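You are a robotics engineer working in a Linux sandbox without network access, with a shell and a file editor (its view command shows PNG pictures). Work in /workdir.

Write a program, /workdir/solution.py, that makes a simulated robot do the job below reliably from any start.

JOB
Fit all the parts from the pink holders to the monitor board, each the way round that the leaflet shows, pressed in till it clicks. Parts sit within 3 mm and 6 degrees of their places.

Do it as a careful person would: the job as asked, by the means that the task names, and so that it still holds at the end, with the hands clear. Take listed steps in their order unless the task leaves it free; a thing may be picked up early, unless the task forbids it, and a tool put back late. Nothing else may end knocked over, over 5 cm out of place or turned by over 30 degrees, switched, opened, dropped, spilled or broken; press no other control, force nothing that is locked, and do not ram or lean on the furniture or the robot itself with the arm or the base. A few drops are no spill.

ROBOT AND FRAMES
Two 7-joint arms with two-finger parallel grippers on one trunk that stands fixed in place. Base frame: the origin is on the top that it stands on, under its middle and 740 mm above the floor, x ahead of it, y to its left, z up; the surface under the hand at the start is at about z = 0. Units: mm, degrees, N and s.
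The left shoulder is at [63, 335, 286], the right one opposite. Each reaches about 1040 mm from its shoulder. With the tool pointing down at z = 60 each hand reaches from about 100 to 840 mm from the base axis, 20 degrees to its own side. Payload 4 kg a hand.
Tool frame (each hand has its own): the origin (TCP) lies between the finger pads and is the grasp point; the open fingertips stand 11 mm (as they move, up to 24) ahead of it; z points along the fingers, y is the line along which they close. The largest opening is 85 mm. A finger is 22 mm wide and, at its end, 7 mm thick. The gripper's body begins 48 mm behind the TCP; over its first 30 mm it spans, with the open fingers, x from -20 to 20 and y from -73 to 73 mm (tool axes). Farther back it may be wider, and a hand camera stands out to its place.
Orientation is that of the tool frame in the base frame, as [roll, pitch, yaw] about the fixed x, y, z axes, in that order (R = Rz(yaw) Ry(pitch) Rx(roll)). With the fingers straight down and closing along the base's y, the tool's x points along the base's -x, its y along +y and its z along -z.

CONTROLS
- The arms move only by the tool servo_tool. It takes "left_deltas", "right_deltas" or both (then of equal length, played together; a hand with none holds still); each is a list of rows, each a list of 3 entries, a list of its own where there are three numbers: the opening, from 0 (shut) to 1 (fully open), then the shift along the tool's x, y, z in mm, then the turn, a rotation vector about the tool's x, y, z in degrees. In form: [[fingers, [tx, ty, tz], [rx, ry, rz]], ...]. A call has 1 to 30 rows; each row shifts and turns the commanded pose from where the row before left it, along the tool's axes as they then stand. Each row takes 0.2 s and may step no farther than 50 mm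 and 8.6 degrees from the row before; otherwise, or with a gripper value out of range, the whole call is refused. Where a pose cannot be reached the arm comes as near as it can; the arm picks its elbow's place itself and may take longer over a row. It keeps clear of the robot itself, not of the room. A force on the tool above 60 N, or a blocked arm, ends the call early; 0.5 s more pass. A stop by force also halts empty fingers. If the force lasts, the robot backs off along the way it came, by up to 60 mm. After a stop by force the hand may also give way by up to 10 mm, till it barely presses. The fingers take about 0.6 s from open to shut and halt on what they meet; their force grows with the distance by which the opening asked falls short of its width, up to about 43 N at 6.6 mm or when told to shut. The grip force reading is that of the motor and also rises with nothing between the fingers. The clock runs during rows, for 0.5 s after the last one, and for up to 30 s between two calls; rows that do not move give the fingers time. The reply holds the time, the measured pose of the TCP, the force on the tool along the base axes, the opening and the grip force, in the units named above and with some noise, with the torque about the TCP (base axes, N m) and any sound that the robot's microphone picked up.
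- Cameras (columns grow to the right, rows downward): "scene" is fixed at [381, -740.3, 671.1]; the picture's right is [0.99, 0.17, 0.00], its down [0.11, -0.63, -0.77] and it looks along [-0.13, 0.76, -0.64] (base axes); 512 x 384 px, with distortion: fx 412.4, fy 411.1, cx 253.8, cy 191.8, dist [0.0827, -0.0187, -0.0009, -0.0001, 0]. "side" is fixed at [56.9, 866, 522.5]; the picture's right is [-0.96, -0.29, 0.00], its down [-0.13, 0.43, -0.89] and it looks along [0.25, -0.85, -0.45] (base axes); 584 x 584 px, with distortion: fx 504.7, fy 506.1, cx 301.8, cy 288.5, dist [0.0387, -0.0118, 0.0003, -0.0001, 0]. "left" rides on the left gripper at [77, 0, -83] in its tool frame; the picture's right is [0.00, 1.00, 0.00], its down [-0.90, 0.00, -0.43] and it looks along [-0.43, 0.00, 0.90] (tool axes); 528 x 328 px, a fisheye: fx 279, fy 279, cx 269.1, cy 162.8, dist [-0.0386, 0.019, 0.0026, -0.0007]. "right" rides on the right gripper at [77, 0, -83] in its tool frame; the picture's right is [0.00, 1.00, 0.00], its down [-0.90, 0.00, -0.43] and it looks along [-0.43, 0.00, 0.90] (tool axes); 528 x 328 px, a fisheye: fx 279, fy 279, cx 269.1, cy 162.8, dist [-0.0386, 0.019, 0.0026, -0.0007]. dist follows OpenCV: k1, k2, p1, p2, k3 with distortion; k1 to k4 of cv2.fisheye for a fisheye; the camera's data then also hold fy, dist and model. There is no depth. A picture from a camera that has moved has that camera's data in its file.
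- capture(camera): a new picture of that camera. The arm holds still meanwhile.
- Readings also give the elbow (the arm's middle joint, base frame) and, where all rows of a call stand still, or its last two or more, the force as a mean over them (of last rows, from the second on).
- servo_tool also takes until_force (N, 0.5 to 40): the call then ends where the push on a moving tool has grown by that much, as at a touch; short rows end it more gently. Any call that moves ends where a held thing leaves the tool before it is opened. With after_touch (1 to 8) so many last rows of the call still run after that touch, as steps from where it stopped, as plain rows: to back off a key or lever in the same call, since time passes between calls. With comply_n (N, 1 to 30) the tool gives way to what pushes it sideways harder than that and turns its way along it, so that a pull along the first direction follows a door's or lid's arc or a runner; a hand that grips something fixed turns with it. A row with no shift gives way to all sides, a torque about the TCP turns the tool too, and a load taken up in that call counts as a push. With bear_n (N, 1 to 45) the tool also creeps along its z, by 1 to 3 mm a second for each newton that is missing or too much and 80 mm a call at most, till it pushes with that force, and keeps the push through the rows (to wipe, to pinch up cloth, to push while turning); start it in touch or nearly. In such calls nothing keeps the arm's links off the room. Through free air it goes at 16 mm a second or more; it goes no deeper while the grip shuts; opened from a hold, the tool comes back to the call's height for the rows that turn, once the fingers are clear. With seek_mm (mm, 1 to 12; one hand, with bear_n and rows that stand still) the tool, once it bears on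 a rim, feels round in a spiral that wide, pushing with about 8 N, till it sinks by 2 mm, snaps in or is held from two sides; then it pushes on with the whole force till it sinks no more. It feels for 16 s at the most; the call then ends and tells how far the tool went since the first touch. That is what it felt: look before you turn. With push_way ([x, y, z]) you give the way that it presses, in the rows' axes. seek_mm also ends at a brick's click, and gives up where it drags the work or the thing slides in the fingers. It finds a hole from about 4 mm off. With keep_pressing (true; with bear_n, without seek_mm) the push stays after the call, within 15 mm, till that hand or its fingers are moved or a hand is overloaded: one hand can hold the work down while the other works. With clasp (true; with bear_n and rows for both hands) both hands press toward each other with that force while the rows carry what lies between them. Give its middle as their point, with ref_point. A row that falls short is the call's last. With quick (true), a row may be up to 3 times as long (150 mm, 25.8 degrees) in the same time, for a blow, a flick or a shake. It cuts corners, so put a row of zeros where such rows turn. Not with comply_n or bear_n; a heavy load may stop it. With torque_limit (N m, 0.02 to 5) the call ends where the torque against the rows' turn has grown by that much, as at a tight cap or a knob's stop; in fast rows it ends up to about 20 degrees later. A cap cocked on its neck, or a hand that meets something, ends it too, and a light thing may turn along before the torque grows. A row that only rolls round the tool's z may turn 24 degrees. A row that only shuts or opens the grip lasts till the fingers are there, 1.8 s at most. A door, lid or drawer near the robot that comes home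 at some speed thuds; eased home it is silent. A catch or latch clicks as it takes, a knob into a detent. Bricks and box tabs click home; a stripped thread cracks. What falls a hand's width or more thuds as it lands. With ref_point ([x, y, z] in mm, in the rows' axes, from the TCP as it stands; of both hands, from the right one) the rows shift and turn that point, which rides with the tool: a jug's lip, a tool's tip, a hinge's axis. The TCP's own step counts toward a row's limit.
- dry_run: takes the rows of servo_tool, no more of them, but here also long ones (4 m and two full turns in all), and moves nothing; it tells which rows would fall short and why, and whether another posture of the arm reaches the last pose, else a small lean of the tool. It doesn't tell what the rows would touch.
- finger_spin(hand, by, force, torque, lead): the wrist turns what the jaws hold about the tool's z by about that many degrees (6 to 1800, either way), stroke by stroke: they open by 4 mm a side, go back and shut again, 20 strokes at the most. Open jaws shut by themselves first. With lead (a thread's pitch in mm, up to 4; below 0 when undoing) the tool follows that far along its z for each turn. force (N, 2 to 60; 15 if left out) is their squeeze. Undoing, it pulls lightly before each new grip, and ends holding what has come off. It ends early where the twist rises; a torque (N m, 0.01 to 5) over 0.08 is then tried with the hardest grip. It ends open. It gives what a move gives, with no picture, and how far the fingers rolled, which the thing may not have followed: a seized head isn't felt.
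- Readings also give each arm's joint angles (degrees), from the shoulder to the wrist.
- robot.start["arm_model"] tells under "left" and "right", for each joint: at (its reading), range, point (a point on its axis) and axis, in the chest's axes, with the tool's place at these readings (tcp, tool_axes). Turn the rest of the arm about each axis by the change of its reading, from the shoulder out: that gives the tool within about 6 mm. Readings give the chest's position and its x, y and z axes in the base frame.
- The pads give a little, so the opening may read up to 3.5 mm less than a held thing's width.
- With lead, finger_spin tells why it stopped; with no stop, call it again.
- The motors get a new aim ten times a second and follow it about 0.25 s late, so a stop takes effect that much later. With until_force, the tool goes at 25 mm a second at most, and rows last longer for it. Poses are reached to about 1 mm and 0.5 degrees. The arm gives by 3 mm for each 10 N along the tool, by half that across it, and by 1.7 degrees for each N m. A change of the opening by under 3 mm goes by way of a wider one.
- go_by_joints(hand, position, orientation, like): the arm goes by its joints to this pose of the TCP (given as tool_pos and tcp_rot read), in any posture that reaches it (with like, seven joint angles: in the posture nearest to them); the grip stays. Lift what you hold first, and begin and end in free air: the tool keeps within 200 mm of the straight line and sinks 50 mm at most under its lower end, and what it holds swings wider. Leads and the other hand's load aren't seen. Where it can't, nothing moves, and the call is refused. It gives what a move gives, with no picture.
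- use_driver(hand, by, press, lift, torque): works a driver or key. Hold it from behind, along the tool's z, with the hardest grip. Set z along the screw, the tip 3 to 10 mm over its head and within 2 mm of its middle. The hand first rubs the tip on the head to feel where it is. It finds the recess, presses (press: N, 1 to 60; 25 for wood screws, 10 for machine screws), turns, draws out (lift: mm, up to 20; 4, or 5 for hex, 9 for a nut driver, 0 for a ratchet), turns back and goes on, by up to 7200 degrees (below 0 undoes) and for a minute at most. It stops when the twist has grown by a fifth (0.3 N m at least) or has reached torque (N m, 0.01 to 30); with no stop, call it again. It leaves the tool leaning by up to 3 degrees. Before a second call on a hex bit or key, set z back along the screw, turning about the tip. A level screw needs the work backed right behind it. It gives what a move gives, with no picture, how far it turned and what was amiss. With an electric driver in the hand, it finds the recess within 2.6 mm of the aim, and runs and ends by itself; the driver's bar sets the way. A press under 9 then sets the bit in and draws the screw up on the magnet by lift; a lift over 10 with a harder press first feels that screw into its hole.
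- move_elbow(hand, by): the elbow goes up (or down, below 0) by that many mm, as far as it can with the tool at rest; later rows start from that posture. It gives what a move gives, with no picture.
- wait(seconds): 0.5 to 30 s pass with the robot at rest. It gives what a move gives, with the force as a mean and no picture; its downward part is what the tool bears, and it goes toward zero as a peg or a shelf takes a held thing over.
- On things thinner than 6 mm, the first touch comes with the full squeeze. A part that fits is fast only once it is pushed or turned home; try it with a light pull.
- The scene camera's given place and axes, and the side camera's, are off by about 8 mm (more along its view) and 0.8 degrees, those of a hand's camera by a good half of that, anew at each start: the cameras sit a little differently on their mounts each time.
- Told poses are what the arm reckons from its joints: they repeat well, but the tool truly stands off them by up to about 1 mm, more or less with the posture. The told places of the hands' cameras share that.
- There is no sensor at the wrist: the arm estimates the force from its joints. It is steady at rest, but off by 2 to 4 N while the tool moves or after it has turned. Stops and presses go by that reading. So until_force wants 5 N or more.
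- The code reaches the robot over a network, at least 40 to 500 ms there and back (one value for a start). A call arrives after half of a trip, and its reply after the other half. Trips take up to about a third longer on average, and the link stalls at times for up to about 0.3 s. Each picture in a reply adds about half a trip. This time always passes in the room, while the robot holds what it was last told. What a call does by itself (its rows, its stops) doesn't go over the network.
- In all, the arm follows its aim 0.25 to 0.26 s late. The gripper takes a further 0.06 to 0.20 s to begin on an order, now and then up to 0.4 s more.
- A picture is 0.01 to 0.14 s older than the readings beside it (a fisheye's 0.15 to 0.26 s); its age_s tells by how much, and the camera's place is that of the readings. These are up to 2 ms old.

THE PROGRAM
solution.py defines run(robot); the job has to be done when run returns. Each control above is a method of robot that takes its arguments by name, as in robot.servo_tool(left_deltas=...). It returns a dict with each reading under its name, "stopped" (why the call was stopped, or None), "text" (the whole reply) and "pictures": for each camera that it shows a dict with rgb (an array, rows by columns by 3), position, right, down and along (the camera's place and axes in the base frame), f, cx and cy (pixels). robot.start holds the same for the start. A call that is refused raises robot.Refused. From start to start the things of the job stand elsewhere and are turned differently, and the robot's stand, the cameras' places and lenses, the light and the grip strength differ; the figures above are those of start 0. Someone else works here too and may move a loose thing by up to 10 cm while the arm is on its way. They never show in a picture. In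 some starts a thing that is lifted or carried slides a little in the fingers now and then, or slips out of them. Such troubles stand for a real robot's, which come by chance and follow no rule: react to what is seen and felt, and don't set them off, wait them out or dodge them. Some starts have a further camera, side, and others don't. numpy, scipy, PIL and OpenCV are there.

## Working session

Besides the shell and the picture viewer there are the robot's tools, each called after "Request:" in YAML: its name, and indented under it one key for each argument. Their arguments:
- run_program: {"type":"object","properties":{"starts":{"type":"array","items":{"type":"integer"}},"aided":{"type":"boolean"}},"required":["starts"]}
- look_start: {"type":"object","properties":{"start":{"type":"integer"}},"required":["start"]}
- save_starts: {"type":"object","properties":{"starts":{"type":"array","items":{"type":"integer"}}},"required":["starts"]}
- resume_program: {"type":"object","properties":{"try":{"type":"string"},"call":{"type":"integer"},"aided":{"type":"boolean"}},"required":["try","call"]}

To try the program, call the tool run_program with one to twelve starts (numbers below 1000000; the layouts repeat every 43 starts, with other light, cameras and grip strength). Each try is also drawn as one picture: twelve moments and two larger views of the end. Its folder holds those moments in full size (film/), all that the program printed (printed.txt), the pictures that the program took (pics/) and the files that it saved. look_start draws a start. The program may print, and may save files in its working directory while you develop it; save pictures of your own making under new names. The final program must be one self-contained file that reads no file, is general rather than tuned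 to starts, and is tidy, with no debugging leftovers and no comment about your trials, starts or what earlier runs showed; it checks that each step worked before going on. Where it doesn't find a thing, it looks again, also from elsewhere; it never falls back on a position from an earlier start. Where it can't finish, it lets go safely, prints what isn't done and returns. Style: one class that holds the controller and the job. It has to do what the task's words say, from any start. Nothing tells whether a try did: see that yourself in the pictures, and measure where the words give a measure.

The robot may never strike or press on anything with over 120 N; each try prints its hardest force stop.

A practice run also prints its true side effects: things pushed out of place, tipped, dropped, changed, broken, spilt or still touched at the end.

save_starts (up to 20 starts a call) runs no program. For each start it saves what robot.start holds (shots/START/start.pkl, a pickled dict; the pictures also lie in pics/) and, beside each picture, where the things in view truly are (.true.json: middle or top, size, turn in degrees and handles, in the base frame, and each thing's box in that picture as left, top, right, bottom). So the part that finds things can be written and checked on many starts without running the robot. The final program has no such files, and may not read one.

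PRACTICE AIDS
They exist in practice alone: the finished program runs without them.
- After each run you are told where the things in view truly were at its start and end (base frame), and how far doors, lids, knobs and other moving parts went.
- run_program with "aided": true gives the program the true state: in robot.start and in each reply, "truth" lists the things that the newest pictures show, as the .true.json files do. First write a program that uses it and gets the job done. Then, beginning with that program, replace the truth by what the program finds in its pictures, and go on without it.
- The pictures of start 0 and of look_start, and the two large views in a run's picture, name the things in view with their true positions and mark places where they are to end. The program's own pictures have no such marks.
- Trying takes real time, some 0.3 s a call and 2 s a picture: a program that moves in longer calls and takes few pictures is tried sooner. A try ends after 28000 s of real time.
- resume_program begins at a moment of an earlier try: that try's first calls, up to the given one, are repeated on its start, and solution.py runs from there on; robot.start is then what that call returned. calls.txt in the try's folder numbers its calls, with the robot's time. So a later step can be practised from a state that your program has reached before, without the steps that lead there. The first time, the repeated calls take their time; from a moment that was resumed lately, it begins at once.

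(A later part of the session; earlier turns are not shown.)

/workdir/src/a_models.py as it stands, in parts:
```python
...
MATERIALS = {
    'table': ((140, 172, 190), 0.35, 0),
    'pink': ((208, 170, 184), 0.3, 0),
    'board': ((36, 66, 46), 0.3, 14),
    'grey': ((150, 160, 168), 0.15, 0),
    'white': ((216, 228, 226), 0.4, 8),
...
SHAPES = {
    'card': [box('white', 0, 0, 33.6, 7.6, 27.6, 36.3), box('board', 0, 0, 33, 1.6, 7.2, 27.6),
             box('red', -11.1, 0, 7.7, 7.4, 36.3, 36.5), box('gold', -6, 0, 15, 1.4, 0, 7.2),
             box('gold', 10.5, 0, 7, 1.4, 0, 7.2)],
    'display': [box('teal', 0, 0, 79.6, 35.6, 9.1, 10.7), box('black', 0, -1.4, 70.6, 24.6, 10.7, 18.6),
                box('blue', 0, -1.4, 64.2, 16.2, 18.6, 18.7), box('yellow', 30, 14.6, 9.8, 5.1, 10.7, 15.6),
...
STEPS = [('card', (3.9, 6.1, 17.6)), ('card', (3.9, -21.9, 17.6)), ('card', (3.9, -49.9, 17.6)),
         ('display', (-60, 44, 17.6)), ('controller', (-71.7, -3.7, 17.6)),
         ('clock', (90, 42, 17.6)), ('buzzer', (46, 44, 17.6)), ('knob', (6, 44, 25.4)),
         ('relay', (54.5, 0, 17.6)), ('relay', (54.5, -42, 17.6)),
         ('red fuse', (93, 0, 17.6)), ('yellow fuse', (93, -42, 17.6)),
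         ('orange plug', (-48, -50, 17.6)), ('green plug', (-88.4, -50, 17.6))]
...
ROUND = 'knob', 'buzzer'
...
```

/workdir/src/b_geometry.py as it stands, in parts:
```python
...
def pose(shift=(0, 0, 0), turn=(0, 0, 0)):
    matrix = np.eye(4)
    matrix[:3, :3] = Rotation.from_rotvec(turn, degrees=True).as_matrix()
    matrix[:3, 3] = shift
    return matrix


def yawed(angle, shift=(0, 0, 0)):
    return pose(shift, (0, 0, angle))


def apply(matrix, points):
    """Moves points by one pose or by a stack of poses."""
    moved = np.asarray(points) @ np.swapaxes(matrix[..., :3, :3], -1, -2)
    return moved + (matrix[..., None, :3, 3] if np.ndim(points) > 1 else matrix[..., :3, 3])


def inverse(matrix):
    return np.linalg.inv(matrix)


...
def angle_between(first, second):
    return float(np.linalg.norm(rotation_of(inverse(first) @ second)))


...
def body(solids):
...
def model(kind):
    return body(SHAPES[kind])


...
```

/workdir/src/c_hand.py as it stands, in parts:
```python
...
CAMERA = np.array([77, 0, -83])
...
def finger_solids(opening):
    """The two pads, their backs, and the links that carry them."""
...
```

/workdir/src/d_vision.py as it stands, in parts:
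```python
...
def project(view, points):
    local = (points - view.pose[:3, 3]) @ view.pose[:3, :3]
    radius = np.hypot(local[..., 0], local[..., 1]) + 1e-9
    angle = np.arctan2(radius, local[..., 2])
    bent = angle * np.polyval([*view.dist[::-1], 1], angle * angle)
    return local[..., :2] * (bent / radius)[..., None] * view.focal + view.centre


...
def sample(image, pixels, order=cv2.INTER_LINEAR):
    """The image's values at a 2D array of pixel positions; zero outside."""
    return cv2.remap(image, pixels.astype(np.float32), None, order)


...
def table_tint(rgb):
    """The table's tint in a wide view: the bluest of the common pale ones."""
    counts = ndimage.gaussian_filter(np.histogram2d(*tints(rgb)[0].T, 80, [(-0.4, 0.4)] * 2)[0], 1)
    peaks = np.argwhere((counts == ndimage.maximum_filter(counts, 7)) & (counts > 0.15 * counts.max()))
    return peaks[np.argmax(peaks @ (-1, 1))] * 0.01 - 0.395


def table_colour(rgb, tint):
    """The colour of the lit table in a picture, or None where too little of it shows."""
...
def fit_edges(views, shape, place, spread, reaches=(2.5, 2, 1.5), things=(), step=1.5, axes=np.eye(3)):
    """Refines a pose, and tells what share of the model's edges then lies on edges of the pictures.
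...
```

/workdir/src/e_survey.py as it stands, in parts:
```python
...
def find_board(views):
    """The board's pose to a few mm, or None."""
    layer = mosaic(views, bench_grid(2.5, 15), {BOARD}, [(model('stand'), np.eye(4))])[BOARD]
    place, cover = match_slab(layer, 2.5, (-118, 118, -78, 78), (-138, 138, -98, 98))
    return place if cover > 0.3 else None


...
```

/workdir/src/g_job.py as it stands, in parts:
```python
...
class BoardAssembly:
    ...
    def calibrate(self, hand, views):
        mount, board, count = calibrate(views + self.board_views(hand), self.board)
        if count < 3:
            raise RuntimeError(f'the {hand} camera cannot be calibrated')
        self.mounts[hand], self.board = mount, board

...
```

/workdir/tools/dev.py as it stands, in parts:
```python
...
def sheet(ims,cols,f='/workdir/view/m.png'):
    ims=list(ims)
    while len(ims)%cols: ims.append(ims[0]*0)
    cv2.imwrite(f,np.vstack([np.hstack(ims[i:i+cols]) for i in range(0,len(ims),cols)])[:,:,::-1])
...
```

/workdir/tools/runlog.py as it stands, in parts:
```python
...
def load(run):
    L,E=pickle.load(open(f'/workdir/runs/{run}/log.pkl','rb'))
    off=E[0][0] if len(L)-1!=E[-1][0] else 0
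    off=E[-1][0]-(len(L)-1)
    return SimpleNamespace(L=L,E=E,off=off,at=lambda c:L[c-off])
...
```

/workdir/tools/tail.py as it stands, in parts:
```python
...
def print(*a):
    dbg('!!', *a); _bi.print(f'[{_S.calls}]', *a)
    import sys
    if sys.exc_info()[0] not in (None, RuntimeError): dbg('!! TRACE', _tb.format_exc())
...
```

View /workdir/runs/034_start124/film.png

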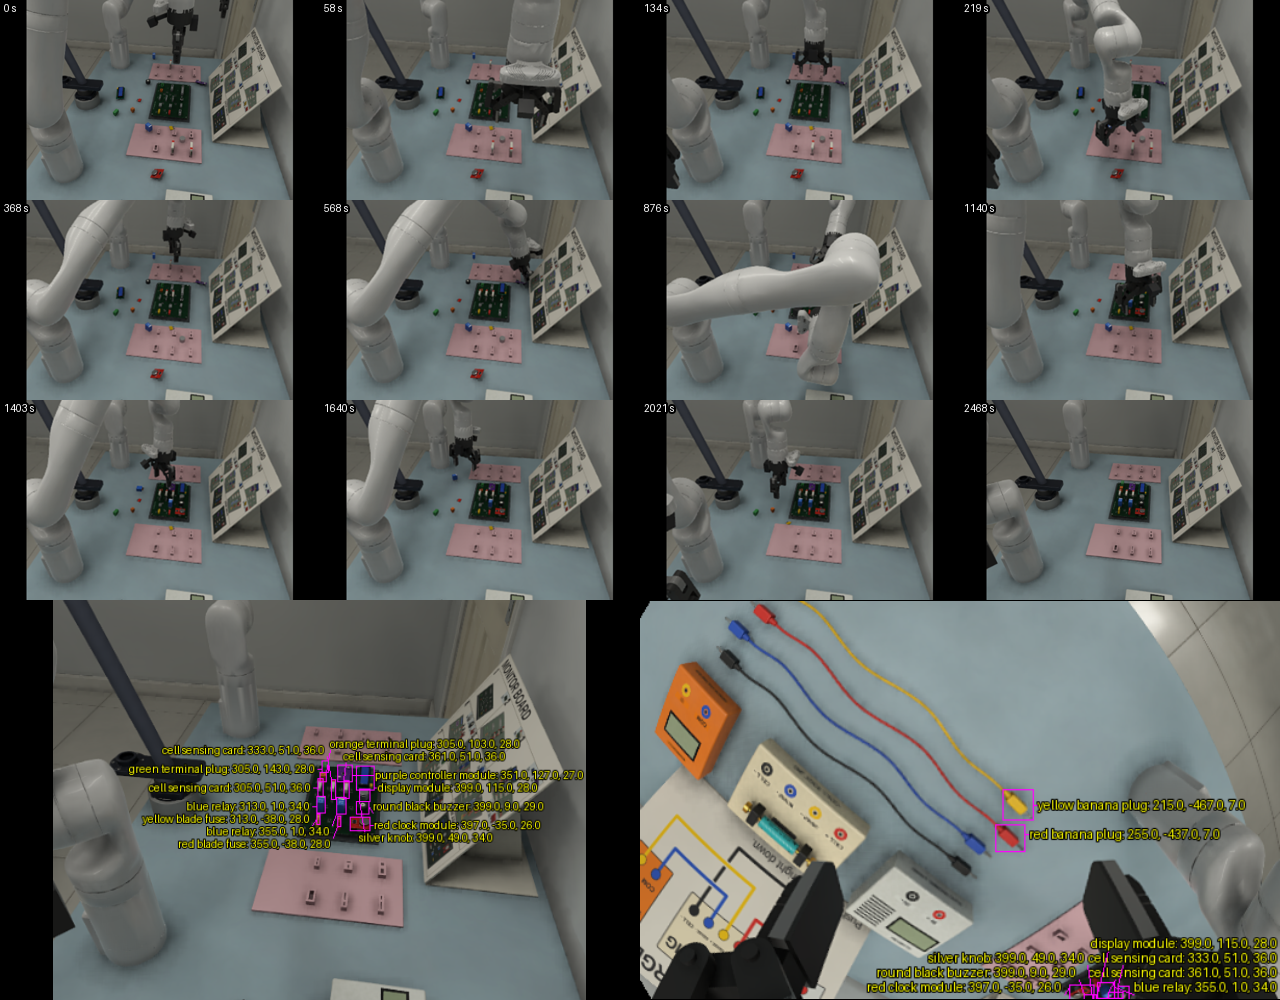

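```bash
cd /workdir && cat tools/dev.py tools/runlog.py tools/tail.py; cat tools/py; tail -30 runs/034_start124/calls.txt; cat runs/034_start124/pics/994_left.json; ls runs/034_start124/pics | sort -n | tail -16
```

```text
import sys,glob,pickle,time; sys.path.insert(0,'/workdir/tools')
exec(''.join(open(f).read() for f in sorted(glob.glob('/workdir/src/[a-f]_*.py'))))
np.set_printoptions(precision=2,suppress=True,linewidth=170)
CALS=pickle.load(open('/workdir/tools/cals.pkl','rb'))
KIND={'cell sensing card':'card','display module':'display','purple controller module':'controller','silver knob':'knob','round black buzzer':'buzzer','red clock module':'clock','blue relay':'relay','red blade fuse':'red fuse','yellow blade fuse':'yellow fuse','orange terminal plug':'orange plug','green terminal plug':'green plug'}
def toolpose(l,h):
    T=np.eye(4); T[:3,:3]=Rotation.from_euler('xyz',l[h+'_tcp_rot'],degrees=True).as_matrix(); T[:3,3]=l[h+'_tool_pos']; return T
def mkview(pic,l,cal,h=None,tc=None):
    T=np.eye(4); u,_,vt=np.linalg.svd(np.array([pic['right'],pic['down'],pic['along']]).T); T[:3,:3]=u@vt; T[:3,3]=pic['position']
    if h is None: h=min(SIDES,key=lambda h:np.linalg.norm(apply(toolpose(l,h),CAMERA)-T[:3,3]))
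    t=table_colour(pic['rgb'],table_tint(pic['rgb']) if tc is None else np.log(np.array(tc)[::2]/tc[1]))
    if t is None: t=tc
    gain=np.float32(np.array(MATERIALS['table'][0])/t); rgb=np.minimum(pic['rgb']*gain,255*gain.min())
    return SimpleNamespace(pose=T@pose(cal[:3],np.degrees(cal[3:])),rgb=rgb,smooth=np.sqrt(cv2.GaussianBlur(rgb,(0,0),0.5)+8),focal=np.array([pic['f'],pic['fy']]),centre=np.array([pic['cx'],pic['cy']]),dist=pic['dist'],fingers=(body(finger_solids(l[h+'_opening'])),toolpose(l,h)),table=t,hand=h)
def overlay(view,shape,place,size=320,half=None,text='',things=(),gain=1.0):
    eye=view.pose[:3,3]; X=apply(place,shape.centre); half=half or np.linalg.norm(shape.size)/2+4
    z=unit(X-eye); x=unit(np.cross(view.pose[:3,1],z)); y=np.cross(z,x); g=(np.arange(size)+.5)/size*2*half-half
    P=X+g[None,:,None]*x+g[:,None,None]*y
    im=np.clip(sample(view.rgb,project(view,P),cv2.INTER_CUBIC)*gain,0,255).astype(np.uint8)
    le=apply(inverse(place),eye); pts,_=outline(shape,le,half/22); W=apply(place,pts); d=np.linalg.norm(W-eye,axis=1); r=unit(W-eye)
    ok=(cast(shape,le,r@place[:3,:3])[0]>d-.08)&(first_met(view,r,things)[0]>d-2)
    Q=eye+r*(np.linalg.norm(X-eye)/(r@z))[:,None]-X
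    for q in Q[ok]:
        u,v=int((q@x+half)/2/half*size),int((q@y+half)/2/half*size)
        if 0<=u<size-1 and 0<=v<size-1: im[v:v+2,u:u+2]=(255,0,255)
    cv2.putText(im,text,(3,13),0,.42,(255,255,0),1)
    return im
def sheet(ims,cols,f='/workdir/view/m.png'):
    ims=list(ims)
    while len(ims)%cols: ims.append(ims[0]*0)
    cv2.imwrite(f,np.vstack([np.hstack(ims[i:i+cols]) for i in range(0,len(ims),cols)])[:,:,::-1])
def cases(runs):
    for r in runs:
        s=int(r.split('start')[1]); L=pickle.load(open(f'/workdir/runs/{r}/log.pkl','rb'))
        E=[e for e in L if e[0].startswith('close')]
        for i in range(0,len(E),3):
            t=E[i][2]['target']
            if t['name'] not in KIND: continue
            h='left' if t['centre'][1]>30 else 'right'
            now=[u for e in E[i:i+3] for u in e[2]['truth'] if u['name']==t['name'] and np.linalg.norm(np.array(u['centre'])-t['centre'])<20]
            if not now: continue
            yield s,KIND[t['name']],now[0],[mkview(e[1],e[2],CALS[s,h],h) for e in E[i:i+3]],fixtures(L[-1][2])
def describe(kind,T):
    return apply(T,model(kind).centre),math.degrees(math.atan2(T[1,0],T[0,0])),math.degrees(math.acos(np.clip(T[2,2],-1,1)))

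def fixtures(T):
    out={}
    B=[t for t in T if t['name']=='monitor main board'][0]
    for t in T:
        k={'monitor main board':'board','pink parts holder':'wide holder' if t['centre'][1]>B['centre'][1] else 'short holder'}.get(t['name'])
        if k and k not in out: out[k]=yawed(t['yaw'],np.array(t['centre'])*[1,1,0])
    return [(model(k),p) for k,p in out.items()]
def floors_at(things,c,r):
    g=np.dstack(np.meshgrid(*[np.arange(-r,r+1,2.)]*2)).reshape(-1,2); g=g[np.hypot(*g.T)<=r]+c[:2]
    H=np.zeros(len(g))
    for sh,p in things:
        H=np.maximum(H,100-cast(sh,apply(inverse(p),np.c_[g,np.full(len(g),100)]),np.tile(-p[2,:3],(len(g),1)))[0])
    return sorted(set(H.round(1)))
import sys; sys.path.insert(0,'/workdir/tools')
from dev import *
def load(run):
    L,E=pickle.load(open(f'/workdir/runs/{run}/log.pkl','rb'))
    off=E[0][0] if len(L)-1!=E[-1][0] else 0
    off=E[-1][0]-(len(L)-1)
    return SimpleNamespace(L=L,E=E,off=off,at=lambda c:L[c-off])
def state(R,c):
    return SimpleNamespace(**[e for e in R.E if e[0]<=c][-1][1])
def view_at(R,c):
    n,k,r=R.at(c); assert n=='capture',n
    h=k['camera']; l=R.at(c-1)[2]; S=SimpleNamespace(**R.E[-1][1])
    m=S.mounts[h]; v=mkview(r['pictures'][h],l,np.r_[m[:3,3],np.radians(rotation_of(m))],h,S.table_colours[h]); v.tool=toolpose(l,h); v.truth=r.get('truth') or []
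    return v
def things(S):
    return [(model('stand'), np.eye(4)), (model('bench'), S.board), (model('leaflet'), S.leaflet),(model('board'), S.board), *S.holders]
def crop(view,X,half,size=300,text='',gain=1.):
    eye=view.pose[:3,3]; z=unit(X-eye); x=unit(np.cross(view.pose[:3,1],z)); y=np.cross(z,x); g=(np.arange(size)+.5)/size*2*half-half
    im=np.clip(sample(view.rgb,project(view,X+g[None,:,None]*x+g[:,None,None]*y),cv2.INTER_CUBIC)*gain,0,255).astype(np.uint8)
    cv2.putText(im,text,(3,13),0,.42,(255,255,0),1); return im
def allthings(S,without=None):
    f={i:pose(STEPS[i][1]) for i in S.fitted}
    return things(S)+[(model(STEPS[i][0]),S.board@s) for i,s in f.items()]+[(model(p.kind),p.place) for p in S.loose if p is not without]
def readings(R,c):
    while not isinstance(R.at(c)[2],dict) or 'left_tool_pos' not in R.at(c)[2]: c-=1
    return R.at(c)[2]


# ======== development harness
import pickle as _pk, time as _tm, builtins as _bi, os as _os, traceback as _tb, copy as _cp
np.set_printoptions(precision=1, suppress=True, linewidth=200)
_out = open('out.txt', 'w')
_S = SimpleNamespace(calls=0, log=[], events=[], job=None, truth={}, spent={}, t0=_tm.time())
def dbg(*a):
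    _bi.print(f'[{_S.calls}]', *a, file=_out, flush=True)
def print(*a):
    dbg('!!', *a); _bi.print(f'[{_S.calls}]', *a)
    import sys
    if sys.exc_info()[0] not in (None, RuntimeError): dbg('!! TRACE', _tb.format_exc())
class _Stop(BaseException): pass
_KIND={'cell sensing card':'card','display module':'display','purple controller module':'controller','silver knob':'knob','round black buzzer':'buzzer','red clock module':'clock','blue relay':'relay','red blade fuse':'red fuse','yellow blade fuse':'yellow fuse','orange terminal plug':'orange plug','green terminal plug':'green plug'}
class _Proxy:
    def __init__(s, r):
        s.r, s.start, s.Refused = r, r.start, r.Refused
    def __getattr__(s, name):
        def f(**k):
            _S.calls += 1
            t0 = _tm.time()
            try: rep = getattr(s.r, name)(**k)
            except s.r.Refused as e:
                _S.log.append((name, k, str(e))); dbg('REFUSED', name, str(e)[:200], k.get('position'), k.get('like')); raise
            _S.log.append((name, k, {a: b for a, b in rep.items() if a != 'text'}))
            e = _S.spent.setdefault(name, [0, 0]); e[0] += 1; e[1] = round(e[1] + _tm.time() - t0, 1)
            if name == 'capture': _S.truth = rep.get('truth') or []
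            h = k.get('hand') or next((h for h in SIDES if h + '_deltas' in k), None)
            if h:
                o = {a: (np.round(b, 2).tolist() if a == 'push_way' else b) for a, b in k.items() if a not in ('hand', 'position', 'orientation', 'like', h + '_deltas')}
                extra = [str(b) for a, b in rep.items() if 'went since' in a or a == h + '_mean force']
                dbg('   ', name[:5], h[0], o or '', 't', rep['t'], rep[h + '_tool_pos'], 'F', rep[h + '_ft_force'], 'op', rep[h + '_opening'], rep[h + '_grasp_force'],
                    *extra, 'HEARD ' + rep['heard'] if 'heard' in rep else '', (rep['stopped'] or '')[11:90],
                    np.array(rep[h + '_joint angles']).round().astype(int) if name[0] == 'g' else '')
            elif 'heard' in rep: dbg('    HEARD', name, rep['heard'])
            return rep
        return f
def _desc(kind, T):
    c = apply(T, model(kind).centre); s = f"{c} yaw {math.degrees(math.atan2(T[1,0],T[0,0])):.1f} tilt {math.degrees(math.acos(np.clip(T[2,2],-1,1))):.0f}"
    ts = [t for t in _S.truth if _KIND.get(t['name']) == kind]
    if ts:
        t = min(ts, key=lambda t: math.dist(t['centre'], c)); s += f" | err {c - t['centre']} yaw {t['yaw']} tilt {t['tilt']}"
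    return s
def _wrap(name, show):
    g = globals(); f = g[name]
    def w(*a, **k):
        t = _tm.time(); r = f(*a, **k); txt = show(r, *a)
        if txt: dbg('  ', name, txt, '%.1fs' % (_tm.time() - t))
        return r
    g[name] = w
def _part(r, views, kind, *a):
    return f'{kind} none' if r is None else f'{kind} q {r.quality:.2f} e {r.edges:.2f} {_desc(kind, r.place)}'
_wrap('spot_part', _part); _wrap('fit_part', _part)
_wrap('track', lambda r, views, kind, place, *a: _part(r, views, kind) + f' moved {apply(inverse(place) @ r.place, model(kind).centre) - model(kind).centre} {rotation_of(inverse(place) @ r.place)}')
_wrap('calibrate', lambda r, *a: f'{r[0][:3,3]} {rotation_of(r[0])} board {r[1][:2,3]} n {r[2]}')
_wrap('pin_spin', lambda r, *a: f'{r}')
def _wrapm(name, show, before=None):
    f = getattr(BoardAssembly, name)
    def w(self, *a, **k):
        if before: before(self, *a)
        t = _tm.time(); r = f(self, *a, **k); txt = show and show(self, r, *a)
        if txt: dbg('  ', name, txt, '%.1fs' % (_tm.time() - t))
        return r
    setattr(BoardAssembly, name, w)
def _tilt(T): return round(math.degrees(math.acos(np.clip(-T[2, 2], -1, 1))))
_wrapm('choose_grip', lambda s, r, *a: 'NONE' if r[0] is None else f"direct {r[1]} {r[0].hand} cost {r[0].cost:.1f} w {r[0].width:.0f} lean {grips(r[0].kind)[r[0].key[1]].lean} tilts {_tilt(r[0].source @ r[0].tool)} {_tilt(r[0].target @ r[0].tool)} open {r[0].opening} tip {apply(r[0].tool, [0, 0, tip(r[0].width)])} to {r[0].target[:3,3]}")
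_wrapm('refit_board', lambda s, r, *a: 'NONE' if r is None else f'{r[:3,3]} {rotation_of(yawed(90) @ r).round(2).tolist()}')
_wrapm('press', lambda s, r, T, *a: f'{s.clicked} off {s.tool(s.held.hand)[:3,3] - T[:3,3]}', lambda s, T, *a: dbg('   seated', T[:3, 3], 'off', s.tool(s.held.hand)[:3,3] - T[:3,3], rotation_of(s.tool(s.held.hand) @ inverse(T))))
_KEEP = 'pressed openings parked mounts table_colours board bench leaflet held holders loose fitted surveys doubtful'.split()
def _state(s, *a):
    _S.events.append((_S.calls, _cp.deepcopy({k: getattr(s, k) for k in _KEEP})))
def _attempt(s, step, *a):
    if STOP and len(s.fitted) >= STOP: raise _Stop
    _state(s); dbg('=====', step, STEPS[step][0], 'real %.0f s' % (_tm.time() - _S.t0))
_wrapm('attempt', None, _attempt); _wrapm('insert', None, _state); _wrapm('pick_up', None, _state); _wrapm('aim', None, _state)
_wrapm('drag', lambda s, r, *a: f'DRAG {r}'); _wrapm('settle', lambda s, r, *a: f'SETTLE {r}')
_wrapm('press_home', lambda s, r, step, *a: f'PRESS_HOME {r} {KINDS[step]}')
_wrapm('review', None, lambda s, *a: (_state(s), dbg('===== review')))
_wrapm('survey', lambda s, r: f'leaflet {s.leaflet[:2,3]} holders {[p[:2,3] for _, p in s.holders]} parts {len(s.loose)}')
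def run(robot):
    proxy = _Proxy(robot)
    if RESUME and robot.start['t'] > 1:
        proxy.start = dict(robot.start, pictures=_pk.load(open(f'/workdir/shots/{int(RESUME[0].split("start")[1])}/start.pkl', 'rb'))['pictures'])
    job = _S.job = BoardAssembly(proxy)
    _S.log.append(('start', {}, {a: b for a, b in robot.start.items() if a != 'pictures'}))
    if RESUME and robot.start['t'] > 1:
        events = _pk.load(open(f'/workdir/runs/{RESUME[0]}/log.pkl', 'rb'))[1]
        _S.calls, state = [e for e in events if e[0] == RESUME[1]][0]
        job.__dict__.update(state); job.fitted = set(job.fitted); job.pressed |= job.fitted; job.room = room_among(job.things())
    if FIRST: STEPS[:] = [STEPS[i] for i in FIRST] + [s for i, s in enumerate(STEPS) if i not in FIRST]; KINDS[:] = [k for k, _ in STEPS]
    try: job.run()
    except _Stop: pass
    except Exception:
        dbg(_tb.format_exc()); raise
    finally:
        _state(job); dbg('real %.0f s' % (_tm.time() - _S.t0), _S.spent); _pk.dump((_S.log, _S.events), open('log.pkl', 'wb'))
#!/bin/bash
PYTHONPATH=$PYTHONPATH:/workdir/tools exec python3 "$@"
981 2377.1 s servo_tool
982 2379.7 s servo_tool
983 2382.4 s servo_tool
984 2384.8 s servo_tool
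985 2386.2 s wait
986 2386.6 s capture
987 2388.6 s servo_tool
988 2390.7 s servo_tool
989 2392.1 s go_by_joints
990 2394.0 s servo_tool
991 2398.3 s servo_tool
992 2400.8 s servo_tool
993 2402.7 s servo_tool
994 2404.2 s servo_tool
995 2406.7 s servo_tool
996 2417.8 s go_by_joints
997 2419.2 s wait
998 2419.6 s capture
999 2424.7 s go_by_joints
1000 2426.0 s wait
1001 2426.4 s capture
1002 2437.8 s go_by_joints
1003 2439.2 s wait
1004 2439.6 s capture
1005 2448.7 s go_by_joints
1006 2457.5 s go_by_joints
1007 2458.8 s wait
1008 2459.2 s capture
1009 2465.1 s go_by_joints
1010 2467.6 s go_by_joints
{"position": [265.6, -81.4, 174.4], "right": [-0.5795, -0.815, -0.0046], "down": [-0.7376, 0.5221, 0.4281], "along": [-0.3465, 0.2514, -0.9037], "f": 279.0, "cx": 269.1, "cy": 162.8, "fy": 279.0, "dist": [-0.0386, 0.019, 0.0026, -0.0007], "model": "fisheye", "age_s": 0.196}1035_left.json
1035_left.png
1043_left.json
1043_left.png
1047_left.json
1047_left.png
1055_left.json
1055_left.png
1067_left.json
1067_left.png
1070_left.json
1070_left.png
1073_left.json
1073_left.png
1077_left.json
1077_left.png
```

```bash
cd /workdir && mkdir -p view && cat > x/endcheck.py <<'E'
"""endcheck.py RUN: free 6-DoF fit of every part in the last four pictures, against its seat"""
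from dev import *
import json,os,re
def endviews(run):
    fs=sorted(glob.glob(f'/workdir/runs/{run}/pics/*.json'),key=lambda f:int(os.path.basename(f).split('_')[0]))
    h=fs[-1].split('_')[-1][:-5]; first=[f for f in fs if f.endswith(h+'.json')][0]
    tint=table_tint(cv2.imread(first[:-4]+'png')[:,:,::-1]); vs=[]; tc=None
    for f in [f for f in fs if f.endswith(h+'.json')][-8:]:
        pic=json.load(open(f)); pic['rgb']=cv2.imread(f[:-4]+'png')[:,:,::-1].copy()
        c=table_colour(pic['rgb'],tint); tc=c if c is not None else tc
        if tc is None: continue
        T=np.eye(4); u,_,vt=np.linalg.svd(np.array([pic['right'],pic['down'],pic['along']]).T); T[:3,:3]=u@vt; T[:3,3]=pic['position']
        C=np.eye(4); C[:3,:3]=np.array([[0,1,0],[-.903,0,-.43],[-.43,0,.903]]).T; C[:3,3]=CAMERA
        gain=np.float32(np.array(MATERIALS['table'][0])/tc); rgb=np.minimum(pic['rgb']*gain,255*gain.min())
        vs.append(SimpleNamespace(pose=T,rgb=rgb,smooth=np.sqrt(cv2.GaussianBlur(rgb,(0,0),0.5)+8),focal=np.array([pic['f'],pic['fy']]),centre=np.array([pic['cx'],pic['cy']]),dist=pic['dist'],fingers=(body(finger_solids(85)),T@inverse(C))))
    return vs[-4:]
rows=[]
for run in sys.argv[1:]:
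    vs=endviews(run); B=find_board(vs)
    _,B,n=calibrate(vs,B); _,B,n=calibrate(vs,B)
    seats=[(model(k),B@pose(s)) for k,s in STEPS]
    for v in vs:
        p,sh=fit_edges([v],model('board'),B,(5,5,5,1,1,3),(3,2,1.5),seats,2.5); v.pose=B@inverse(p)@v.pose
    out=[]
    for i,(k,s) in enumerate(STEPS):
        th=[(model('board'),B)]+seats[:i]+seats[i+1:]; seat=seats[i][1]
        p,sh=fit_edges(vs,model(k),seat,(5,5,5,15,15,.01 if k in ROUND else 15),(3,2.5,2,1.5),th)
        d=apply(p,model(k).centre)-apply(seat,model(k).centre)
        out.append((np.linalg.norm(d),angle_between(p,seat),sh,k))
    a=max(out); b=max(out,key=lambda o:o[1]); c=min(out,key=lambda o:o[2])
    print(run,'board',B[:2,3].round(1),'n',n,f'| max shift {a[0]:.1f} {a[3]} | max angle {b[1]:.1f} {b[3]} | least edge share {c[2]:.2f} {c[3]}',flush=True)
    v=vs[0]; g=np.dstack(np.meshgrid(np.linspace(-130,130,520),np.linspace(90,-90,360))); P=apply(B,np.dstack([g,np.full(g.shape[:2],28.)]))
    v=max(vs,key=lambda v:-v.pose[2,2]); im=np.clip(sample(v.rgb,project(v,P),cv2.INTER_CUBIC)*1.15,0,255).astype(np.uint8)
    cv2.putText(im,run,(3,14),0,.5,(255,255,0),1); rows.append(im)
sheet(rows,3,'/workdir/view/end.png')
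E
tools/py x/endcheck.py $(cd runs; ls -d 034_*)
```

```text
034_start123 board [356.2  56.7] n 1 | max shift 5.7 yellow fuse | max angle 8.3 yellow fuse | least edge share 0.36 orange plug
034_start124 board [358.3  59.5] n 1 | max shift 4.7 yellow fuse | max angle 8.2 green plug | least edge share 0.27 knob
034_start125 board [353.8  57.6] n 1 | max shift 2.6 card | max angle 6.9 yellow fuse | least edge share 0.35 card
034_start126 board [305.    4.8] n 1 | max shift 3.0 controller | max angle 16.6 green plug | least edge share 0.29 buzzer
034_start127 board [304.7   4.5] n 1 | max shift 3.5 green plug | max angle 8.4 card | least edge share 0.45 card
034_start128 board [352.5  56.6] n 1 | max shift 5.6 yellow fuse | max angle 9.0 yellow fuse | least edge share 0.26 knob
034_start129 board [353.5  53.5] n 1 | max shift 3.8 knob | max angle 9.3 orange plug | least edge share 0.39 controller
034_start130 board [303.6  56.7] n 1 | max shift 3.6 card | max angle 8.1 card | least edge share 0.21 knob
034_start131 board [305.5   7.2] n 1 | max shift 2.3 controller | max angle 9.7 green plug | least edge share 0.24 knob
034_start132 board [355.8  54.4] n 2 | max shift 1.5 red fuse | max angle 7.2 green plug | least edge share 0.54 yellow fuse
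034_start133 board [353.5  55.2] n 2 | max shift 1.6 red fuse | max angle 6.1 yellow fuse | least edge share 0.51 red fuse
034_start134 board [360.  60.] n 0 | max shift 5.3 yellow fuse | max angle 10.6 orange plug | least edge share 0.23 knob
```

```bash
cd /workdir && python3 - <<'E'
s=open('x/endcheck.py').read()
a=s.index("    vs=endviews(run)"); b=s.index("    out=[]")
s=s[:a]+'''    vs=endviews(run); B=yawed(-90,(*TRUE[int(run.split('start')[1])],0))
    seats=[(model(k),B@pose(s)) for k,s in STEPS]
    full=body(SHAPES['board']+[(m,np.add(lo,s),np.add(hi,s),r) for k,s in STEPS for m,lo,hi,r in SHAPES[k]])
    n=[]
    for v in vs:
        best=None
        for dz in (-8,-4,0,4,8):
            for dx,dy in ((0,0),(3,0),(-3,0),(0,3),(0,-3)):
                p,sh=fit_edges([v],full,pose(v.pose[:3,:3]@(dx,dy,dz))@B,(10,10,10,1.5,1.5,3),(7,5,3,2,1.5),(),3)
                if best is None or sh>best[1]: best=p,sh
            if best[1]>0.62: break
        p,sh=fit_edges([v],model('board'),best[0],(2,2,2,1,1,1),(2,1.5),[(m,best[0]@inverse(B)@q) for m,q in seats],2)
        v.pose=B@inverse(p)@v.pose; n.append(round(float(sh),2))
'''+s[b:]
s=s.replace("rows=[]\n","rows=[]\nTRUE={s:(355,55) for s in range(200)}|{126:(306,5),127:(306,5),130:(304,55),131:(305,5),132:(355,54)}\n")
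open('x/endcheck.py','w').write(s)
E
time tools/py x/endcheck.py $(cd runs; ls -d 034_*)
```

```text
034_start123 board [355.  55.] n [0.42, 0.52, 0.55, 0.59] | max shift 4.0 yellow fuse | max angle 7.6 yellow fuse | least edge share 0.52 yellow fuse
034_start124 board [355.  55.] n [0.42, 0.5, 0.58, 0.54] | max shift 2.1 green plug | max angle 13.0 green plug | least edge share 0.49 yellow fuse
034_start125 board [355.  55.] n [0.5, 0.52, 0.56, 0.55] | max shift 2.0 controller | max angle 5.1 orange plug | least edge share 0.49 yellow fuse
034_start126 board [306.   5.] n [0.43, 0.48, 0.56, 0.51] | max shift 2.1 yellow fuse | max angle 8.0 yellow fuse | least edge share 0.49 controller
034_start127 board [306.   5.] n [0.51, 0.53, 0.56, 0.54] | max shift 2.2 controller | max angle 7.4 orange plug | least edge share 0.50 green plug
034_start128 board [355.  55.] n [0.4, 0.5, 0.59, 0.54] | max shift 2.3 yellow fuse | max angle 7.1 yellow fuse | least edge share 0.56 yellow fuse
034_start129 board [355.  55.] n [0.5, 0.52, 0.56, 0.5] | max shift 2.3 controller | max angle 7.6 orange plug | least edge share 0.51 green plug
034_start130 board [304.  55.] n [0.41, 0.48, 0.59, 0.51] | max shift 1.8 red fuse | max angle 6.1 green plug | least edge share 0.54 yellow fuse
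034_start131 board [305.   5.] n [0.42, 0.5, 0.58, 0.49] | max shift 3.1 yellow fuse | max angle 12.5 yellow fuse | least edge share 0.46 yellow fuse
034_start132 board [355.  54.] n [0.44, 0.47, 0.56, 0.55] | max shift 1.7 red fuse | max angle 7.1 green plug | least edge share 0.53 yellow fuse
034_start133 board [355.  55.] n [0.42, 0.56, 0.57, 0.6] | max shift 3.3 yellow fuse | max angle 9.8 red fuse | least edge share 0.47 red fuse
034_start134 board [355.  55.] n [0.39, 0.46, 0.59, 0.51] | max shift 2.3 yellow fuse | max angle 12.1 yellow fuse | least edge share 0.49 yellow fuse
real	6m51.431s
user	6m41.550s
sys	0m0.412s
```

```bash
cd /workdir && cat > x/truthdump.py <<'E'
import json
def run(robot):
    seen = list(robot.start.get('truth') or [])
    seen += robot.capture(camera='scene').get('truth') or []
    json.dump(seen, open('truth.json', 'w'))
    print(sorted({(t['name'].split()[-1], t.get('tilt')) for t in seen if t.get('tilt')}))
E
cp x/truthdump.py solution.py; for r in runs/034_*; do echo $r $(grep capture $r/calls.txt | tail -1) / $(tail -1 $r/calls.txt); done
```

```text
runs/034_start123 841 1709.4 s capture / 843 1717.0 s go_by_joints
runs/034_start124 1008 2459.2 s capture / 1010 2467.6 s go_by_joints
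runs/034_start125 796 1664.0 s capture / 798 1672.8 s go_by_joints
runs/034_start126 823 1793.2 s capture / 825 1802.2 s go_by_joints
runs/034_start127 707 1505.1 s capture / 709 1514.2 s go_by_joints
runs/034_start128 737 1539.2 s capture / 739 1547.0 s go_by_joints
runs/034_start129 751 1521.3 s capture / 753 1530.1 s go_by_joints
runs/034_start130 814 1666.1 s capture / 815 1673.7 s go_by_joints
runs/034_start131 768 1681.5 s capture / 770 1691.0 s go_by_joints
runs/034_start132 773 1851.1 s capture / 775 1859.4 s go_by_joints
runs/034_start133 694 1683.8 s capture / 696 1692.7 s go_by_joints
runs/034_start134 685 1427.7 s capture / 687 1436.2 s go_by_joints
```

Request:
resume_program:
  try: "034_start134"
  call: 689
  aided: true

```text
refused: call: 1 to 687 in that try
```

```bash
cd /workdir; ls -d runs/035*; ls runs/035*
```

```text
ls: cannot access 'runs/035*': No such file or directory
ls: cannot access 'runs/035*': No such file or directory
```

Request:
resume_program:
  try: "034_start134"
  call: 687
  aided: true

```text
start 134: the program ran to its end; ended at 1451 s after 1 calls; force stops 0; side effects: none; picture: runs/035_start134/film.png
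truly, at the start (base frame, mm): cell sensing card middle [325.0, 327.0, 26.0], turned -90.0 degrees; cell sensing card middle [457.0, -207.0, 26.0], turned 90.0 degrees; cell sensing card middle [395.0, -207.0, 26.0], turned -90.0 degrees; purple controller module middle [349.0, 231.0, 13.0], turned -64.0 degrees; display module middle [488.0, 316.0, 13.0], turned 81.0 degrees; red clock module middle [143.0, -158.0, 8.0], turned -55.0 degrees; round black buzzer middle [230.0, 131.0, 11.0], turned -27.0 degrees; silver knob middle [234.0, 8.0, 9.0], turned -144.0 degrees; blue relay middle [191.0, 401.0, 17.0], turned 85.0 degrees; blue relay middle [172.0, -51.0, 17.0], turned -100.0 degrees; red blade fuse middle [338.0, 420.0, 2.0], turned -19.0 degrees; yellow blade fuse middle [263.0, -269.0, 2.0], turned -179.0 degrees; green terminal plug middle [147.0, -227.0, 12.0], turned -107.0 degrees; orange terminal plug middle [199.0, 173.0, 12.0], turned 42.0 degrees; monitor board leaflet middle [617.0, 55.0, 133.0], turned -90.0 degrees; pink parts holder middle [367.0, -167.0, 8.0], turned -90.0 degrees
truly, at the end (base frame, mm): cell sensing card middle [306.0, 52.0, 36.0], turned -90.0 degrees; cell sensing card middle [362.0, 52.0, 36.0], turned -90.0 degrees; cell sensing card middle [334.0, 52.0, 36.0], turned -90.0 degrees; purple controller module middle [352.0, 127.0, 27.0], turned -90.0 degrees; display module middle [400.0, 115.0, 28.0], turned -90.0 degrees; red clock module middle [397.0, -35.0, 26.0], turned -90.0 degrees; round black buzzer middle [400.0, 10.0, 29.0], turned 90.0 degrees; silver knob middle [400.0, 49.0, 34.0], turned -33.0 degrees; blue relay middle [314.0, 2.0, 34.0], turned -90.0 degrees; blue relay middle [356.0, 2.0,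 34.0], turned -89.0 degrees; red blade fuse middle [355.0, -38.0, 28.0], turned -90.0 degrees; yellow blade fuse middle [300.0, -40.0, 18.0], turned 90.0 degrees; green terminal plug middle [306.0, 144.0, 28.0], turned -90.0 degrees; orange terminal plug middle [306.0, 104.0, 28.0], turned 89.0 degrees; yellow banana plug middle [215.0, -467.0, 7.0], turned -90.0 degrees; red banana plug middle [255.0, -437.0, 7.0], turned -90.0 degrees
[('buzzer', 1), ('card', 1), ('card', 2), ('fuse', 1), ('fuse', 88), ('plug', 90)]
```

```bash
cd /workdir; ls -d runs/035*; ls runs/035*
```

```text
runs/035_start134
calls.txt
film
film.png
pics
printed.txt
solution.py
truth.json
```

```bash
cd /workdir && cp final_v1.py solution.py && md5sum solution.py; grep -c "no way" runs/03[3]*/out.txt runs/029*/out.txt runs/028*/out.txt runs/027*/out.txt | grep -v ':0'; grep -n -B14 "no way" runs/033_start115/out.txt | cut -c1-220 | head -90
```

```text
dc859fcffb10cea1ab95ca8d9a14ff05  solution.py
runs/033_start111/out.txt:7
runs/033_start112/out.txt:4
runs/033_start113/out.txt:2
runs/033_start115/out.txt:10
runs/033_start116/out.txt:3
runs/033_start117/out.txt:5
runs/033_start119/out.txt:6
runs/033_start121/out.txt:4
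runs/033_start122/out.txt:8
runs/029_start100/out.txt:1
runs/029_start101/out.txt:3
runs/029_start102/out.txt:1
runs/029_start104/out.txt:1
runs/029_start105/out.txt:1
runs/029_start106/out.txt:1
runs/029_start107/out.txt:2
runs/029_start108/out.txt:26
runs/029_start109/out.txt:2
runs/029_start51/out.txt:1
runs/028_start37/out.txt:2
runs/028_start39/out.txt:1
runs/028_start41/out.txt:1
runs/028_start51/out.txt:10
runs/028_start55/out.txt:1
runs/028_start62/out.txt:1
runs/028_start63/out.txt:3
runs/028_start65/out.txt:1
runs/028_start69/out.txt:1
runs/027_start10/out.txt:1
runs/027_start13/out.txt:1
runs/027_start15/out.txt:3
runs/027_start17/out.txt:1
runs/027_start19/out.txt:2
runs/027_start21/out.txt:4
runs/027_start24/out.txt:2
runs/027_start28/out.txt:1
runs/027_start33/out.txt:2
runs/027_start36/out.txt:1
357-[357]     go_by r  t 793.6 [321.1, -385.6, 93.4] F [-2.1, 0.6, -2.5] op 0.0 17.8   [  12   28   17  123    4   47 -149]
358-[358]     servo r {'until_force': 7} t 796.1 [321.0, -385.5, 53.0] F [-0.7, 2.0, 1.4] op 0.0 17.1   
359-[359]     servo r {'until_force': 5} t 799.0 [320.7, -385.9, 44.1] F [1.0, -3.4, -1.7] op 0.0 17.6   
360-[360]     servo r {'bear_n': 5, 'push_way': [-0.34, -0.0, 0.94]} t 802.7 [342.6, -348.5, 26.2] F [-1.7, -3.9, 5.4] op 0.0 17.1   
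361-[361]     servo r  t 805.3 [343.1, -347.3, 91.9] F [-0.3, -2.6, -3.3] op 0.0 17.8 [-0.31, -1.98, -3.09]   
362-[361]    drag DRAG True 10.5s
363-[361] ===== 5 clock real 890 s
364-[362]     servo r  t 808.4 [343.0, -347.4, 91.7] F [0.5, -2.7, -3.0] op 85.1 0.2 [0.18, -2.78, -2.92]   
365-[363]     go_by r  t 810.5 [437.3, -386.7, 94.4] F [1.4, -1.0, -0.2] op 85.1 0.0   [  -9   28    0  116    0   36 -134]
366-[366]     go_by r  t 815.1 [321.8, -233.3, 93.8] F [1.5, -2.9, -1.3] op 85.1 0.1   [  38   20   22  135  -16   28 -145]
367-[369]     go_by r  t 820.2 [372.1, -240.6, 93.5] F [2.7, -2.2, 1.9] op 85.1 0.1   [ -6  26 -29 126  23  33 -93]
368-[371]    fit_part clock q 0.95 e 0.70 [ 306.5 -383.3    8.3] yaw 93.2 tilt 29 | err [-0.5 -0.3  0.3] yaw 93.0 tilt 29 0.9s
369-[371]    spot_part clock q 0.95 e 0.70 [ 306.5 -383.3    8.3] yaw 93.2 tilt 29 | err [-0.5 -0.3  0.3] yaw 93.0 tilt 29 1.3s
370-[371]    choose_grip direct False right cost 3.3 w 34 lean -30.0 tilts 1 30 open 38.0 tip [0.  4.8 7.5] to [ 505. -360.    0.] 1.8s
371:[371] !! clock: the arm finds no way
372-[371] ===== 5 clock real 907 s
373-[372]     go_by r  t 827.1 [408.5, -333.0, 93.6] F [2.4, -2.0, -0.7] op 85.1 0.1   [  0  25   0 122   0  33 -95]
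374-[375]     go_by r  t 831.6 [333.5, -439.9, 94.0] F [3.7, -1.4, -1.6] op 85.1 0.1   [ -24   20   -2  132    1   28 -135]
375-[378]     go_by r  t 836.4 [322.3, -271.0, 94.2] F [1.6, -1.4, -1.0] op 85.1 0.1   [  31   19   23  136  -15   27 -151]
376-[380]    fit_part clock q 1.17 e 0.73 [ 306.4 -383.2    8.3] yaw 93.1 tilt 29 | err [-0.6 -0.2  0.3] yaw 93.0 tilt 29 1.0s
377-[380]    choose_grip direct False right cost 5.3 w 34 lean 30.0 tilts 1 30 open 38.0 tip [0.  4.8 7.5] to [ 505. -360.    0.] 2.3s
378:[380] !! clock: the arm finds no way
379-[380] ===== 5 clock real 925 s
380-[381]     go_by r  t 841.9 [314.3, -269.5, 93.4] F [3.0, -0.7, -1.3] op 85.1 0.1   [  31   18   22  138  -15   26 -149]
381-[384]     go_by r  t 846.1 [419.4, -383.6, 93.4] F [0.5, -1.0, -0.3] op 85.1 0.1   [  -7   26    2  120   -2   34 -111]
382-[387]     go_by r  t 850.4 [305.7, -496.6, 93.7] F [0.8, 3.3, -2.4] op 85.1 0.1   [  -4   23   38  132  -27   32 -148]
383-[389]    fit_part clock q 1.24 e 0.78 [ 306.2 -383.2    8.3] yaw 93.2 tilt 29 | err [-0.8 -0.2  0.3] yaw 93.0 tilt 29 0.5s
384-[389]    choose_grip direct False right cost 8.0 w 34 lean -30.0 tilts 1 30 open 38.0 tip [0.  4.8 7.5] to [ 505. -360.    0.] 1.2s
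385:[389] !! clock: the arm finds no way
386-[389] ===== 5 clock real 939 s
387-[390]     go_by r  t 856.2 [326.4, -494.4, 94.3] F [-0.8, 0.5, -0.9] op 85.1 0.1   [ -16   22   21  129  -16   31 -154]
388-[393]     go_by r  t 860.9 [418.5, -363.6, 94.0] F [0.7, -3.1, 1.5] op 85.1 0.1   [  -7   26   -2  120    1   34 -108]
389-[396]     go_by r  t 865.7 [294.6, -269.8, 94.0] F [1.3, 0.6, 0.1] op 85.1 0.1   [  17   16    3  140   -2   24 -154]
390-[398]    fit_part clock q 1.23 e 0.76 [ 306.3 -383.1    8.3] yaw 93.3 tilt 29 | err [-0.7 -0.1  0.3] yaw 93.0 tilt 29 0.5s
391-[398]    choose_grip direct False right cost 10.0 w 34 lean 30.0 tilts 1 30 open 38.0 tip [0.  4.8 7.5] to [ 505. -360.    0.] 1.1s
392:[398] !! clock: the arm finds no way
--
414-[423]     go_by r  t 926.7 [427.3, -415.9, 94.0] F [0.9, 0.1, -0.8] op 85.1 0.1   [-14  28   0 117   0  36  57]
415-[426]     go_by r  t 930.2 [325.1, -352.3, 94.6] F [0.0, -1.2, 0.7] op 85.1 0.0   [ -6  18  -1 136   1  26  77]
416-[429]     go_by r  t 935.5 [356.9, -478.5, 94.1] F [-0.6, 1.8, -2.2] op 85.1 0.0   [-51  28 -33 124  26  35 133]
417-[431]    fit_part clock q 1.14 e 0.71 [ 378.9 -371.6    8.3] yaw 119.9 tilt 29 | err [-0.1  0.4  0.3] yaw 120.0 tilt 29 0.5s
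418-[431]    spot_part clock q 1.14 e 0.71 [ 378.9 -371.6    8.3] yaw 119.9 tilt 29 | err [-0.1  0.4  0.3] yaw 120.0 tilt 29 0.8s
419-[431]    choose_grip direct True right cost 11.8 w 34 lean 15.0 tilts 14 15 open 48.0 tip [-0.  -1.9  8. ] to [397.3 -84.8  17.6] 0.3s
420-[432]     servo r  t 940.1 [357.0, -478.2, 94.0] F [0.6, 2.5, -0.7] op 48.3 0.1 [-0.04, 2.87, -0.83]   
421-[433]     go_by r  t 941.8 [407.3, -529.2, 108.8] F [-3.1, 0.7, -1.1] op 48.3 0.0   [-39  24 -19 125  40  24 138]
422-[434]     go_by r  t 946.4 [375.1, -373.5, 90.6] F [-2.5, 3.8, -4.8] op 48.3 0.0   [ 18  25  48 139 114 -33 114]
423-[436]    track clock q 1.44 e 0.69 [ 378.2 -371.5    8.3] yaw 120.1 tilt 29 | err [-0.8  0.5  0.3] yaw 120.0 tilt 29 moved [0.5 0.5 0.3] [-0.  -0.1  0.2] 0.1s
424-[437]     servo r {'until_force': 7} t 950.0 [375.2, -373.9, 61.7] F [-0.1, 1.1, 4.0] op 48.3 0.1   
425-[438]     servo r {'until_force': 7} t 952.1 [374.3, -373.2, 32.2] F [0.5, -2.3, -2.2] op 48.3 0.0   
426-[439]     servo r  t 954.2 [374.4, -373.2, 32.2] F [0.4, -2.3, -2.4] op 34.0 8.6 [0.73, -2.5, -2.43]   
427-[440]     servo r  t 956.8 [375.0, -373.0, 99.3] F [-0.2, -2.9, -3.3] op 34.0 9.2 [-0.47, -2.4, -3.33]   
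428:[441] REFUSED go_by_joints it found no way there; nothing moved [389.40476558523204, -85.27356876158369, 98.03075838428668] [67.41193340434023, 28.88507469032487, 30.704913424597663, 122.18147947188146, -12.668149433
429:[442] REFUSED go_by_joints it found no way there; nothing moved [525.0126737668114, -291.04461325323507, 144.1425759811686] [43.30596670217012, 25.742537345162436, 39.20245671229883, 130.29073973594075, 53.1159252834
430-[443]     go_by r  t 960.3 [481.8, -344.3, 128.1] F [-0.5, -4.1, -1.6] op 34.0 8.3   [ 30  22  42 135  87 -18  75]
431:[444] REFUSED go_by_joints it found no way there; nothing moved [525.0126737668114, -291.04461325323507, 144.1425759811686] [43.30596670217012, 25.742537345162436, 39.20245671229883, 130.29073973594075, 53.1159252834
432:[445] REFUSED go_by_joints it found no way there; nothing moved [389.40476558523204, -85.27356876158369, 98.03075838428668] [44.57893429934694, 25.95886241765419, 2.842170943040401e-14, 122.18147947188146, 27.0035330
433:[446] REFUSED go_by_joints it found no way there; nothing moved [502.74045255536737, -228.12023306315123, 125.56299340656801] [37.28946714967347, 24.229431208827094, 21.200000000000014, 128.74073973594074, 57.1017665
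--
470-[483]     go_by r  t 1029.5 [179.5, -599.5, 319.7] F [0.8, -0.1, -1.7] op 85.1 0.1   [  7  -8  67 107   7  76 -78]
471-[484]     servo l  t 1031.6 [179.7, 599.8, 319.9] F [0.1, 0.5, -2.3] op 36.8 0.1 [0.18, 0.51, -2.31]   
472-[485]     go_by l  t 1036.2 [307.5, 242.0, 89.0] F [1.0, 1.2, -5.1] op 36.8 0.0   [ -26   52   20  139  -66   70 -161]
473-[487]    track buzzer q 0.80 e 0.51 [312.3 218.3  15.9] yaw 7.5 tilt 90 | err [-0.7 -0.7 -1.1] yaw -172.0 tilt 90 moved [-0.   0.4 -1.1] [-0. -0. -0.] 0.1s
474-[488]     servo l {'until_force': 7} t 1039.8 [307.4, 241.1, 60.2] F [0.3, -0.8, 0.3] op 36.8 0.0   
475-[489]     servo l {'until_force': 7} t 1042.1 [309.1, 241.8, 29.2] F [-0.6, 0.8, -0.7] op 36.8 0.1   
476-[490]     servo l  t 1044.2 [309.1, 241.9, 29.3] F [-0.8, 0.9, -0.9] op 22.3 7.2 [-0.73, 0.84, -0.82]   
477-[491]     servo l  t 1046.8 [309.0, 242.3, 91.7] F [0.2, 1.1, -0.9] op 22.3 7.4 [-0.03, 1.14, -0.44]   
478-[492]     go_by l  t 1050.0 [397.9, 63.9, 121.8] F [-0.1, 1.5, -2.1] op 22.3 7.2   [  -1   48    0  142 -110   67 -136]
479-[493]     go_by r  t 1054.8 [409.3, -7.7, 152.5] F [3.1, 0.1, 2.3] op 85.1 0.1   [  3  37 -12 117 -70  48 -36]
480-[496]     go_by r  t 1058.7 [398.8, -8.1, 153.0] F [1.9, 2.6, 1.9] op 85.1 0.1   [ 14  32   0 131 -98  48 -22]
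481-[499]     go_by r  t 1066.1 [179.3, -600.0, 320.2] F [-1.6, 1.2, -2.0] op 85.1 0.0   [ -55   -2   11  106    0   76 -114]
482-[499]    pin_spin 104.0 0.0s
483-[500]     go_by l  t 1068.7 [351.1, 36.8, 113.7] F [-2.0, 0.9, 1.0] op 22.3 7.4   [   5   33  -13  135  -95   36 -150]
484:[501] REFUSED go_by_joints it found no way there; nothing moved [365.64984468245717, 6.654802349661651, 119.13188263666765] [22.215582882148567, 26.93630171289587, -32.4692587831251, 120.92904022906481, -138.92245355
```

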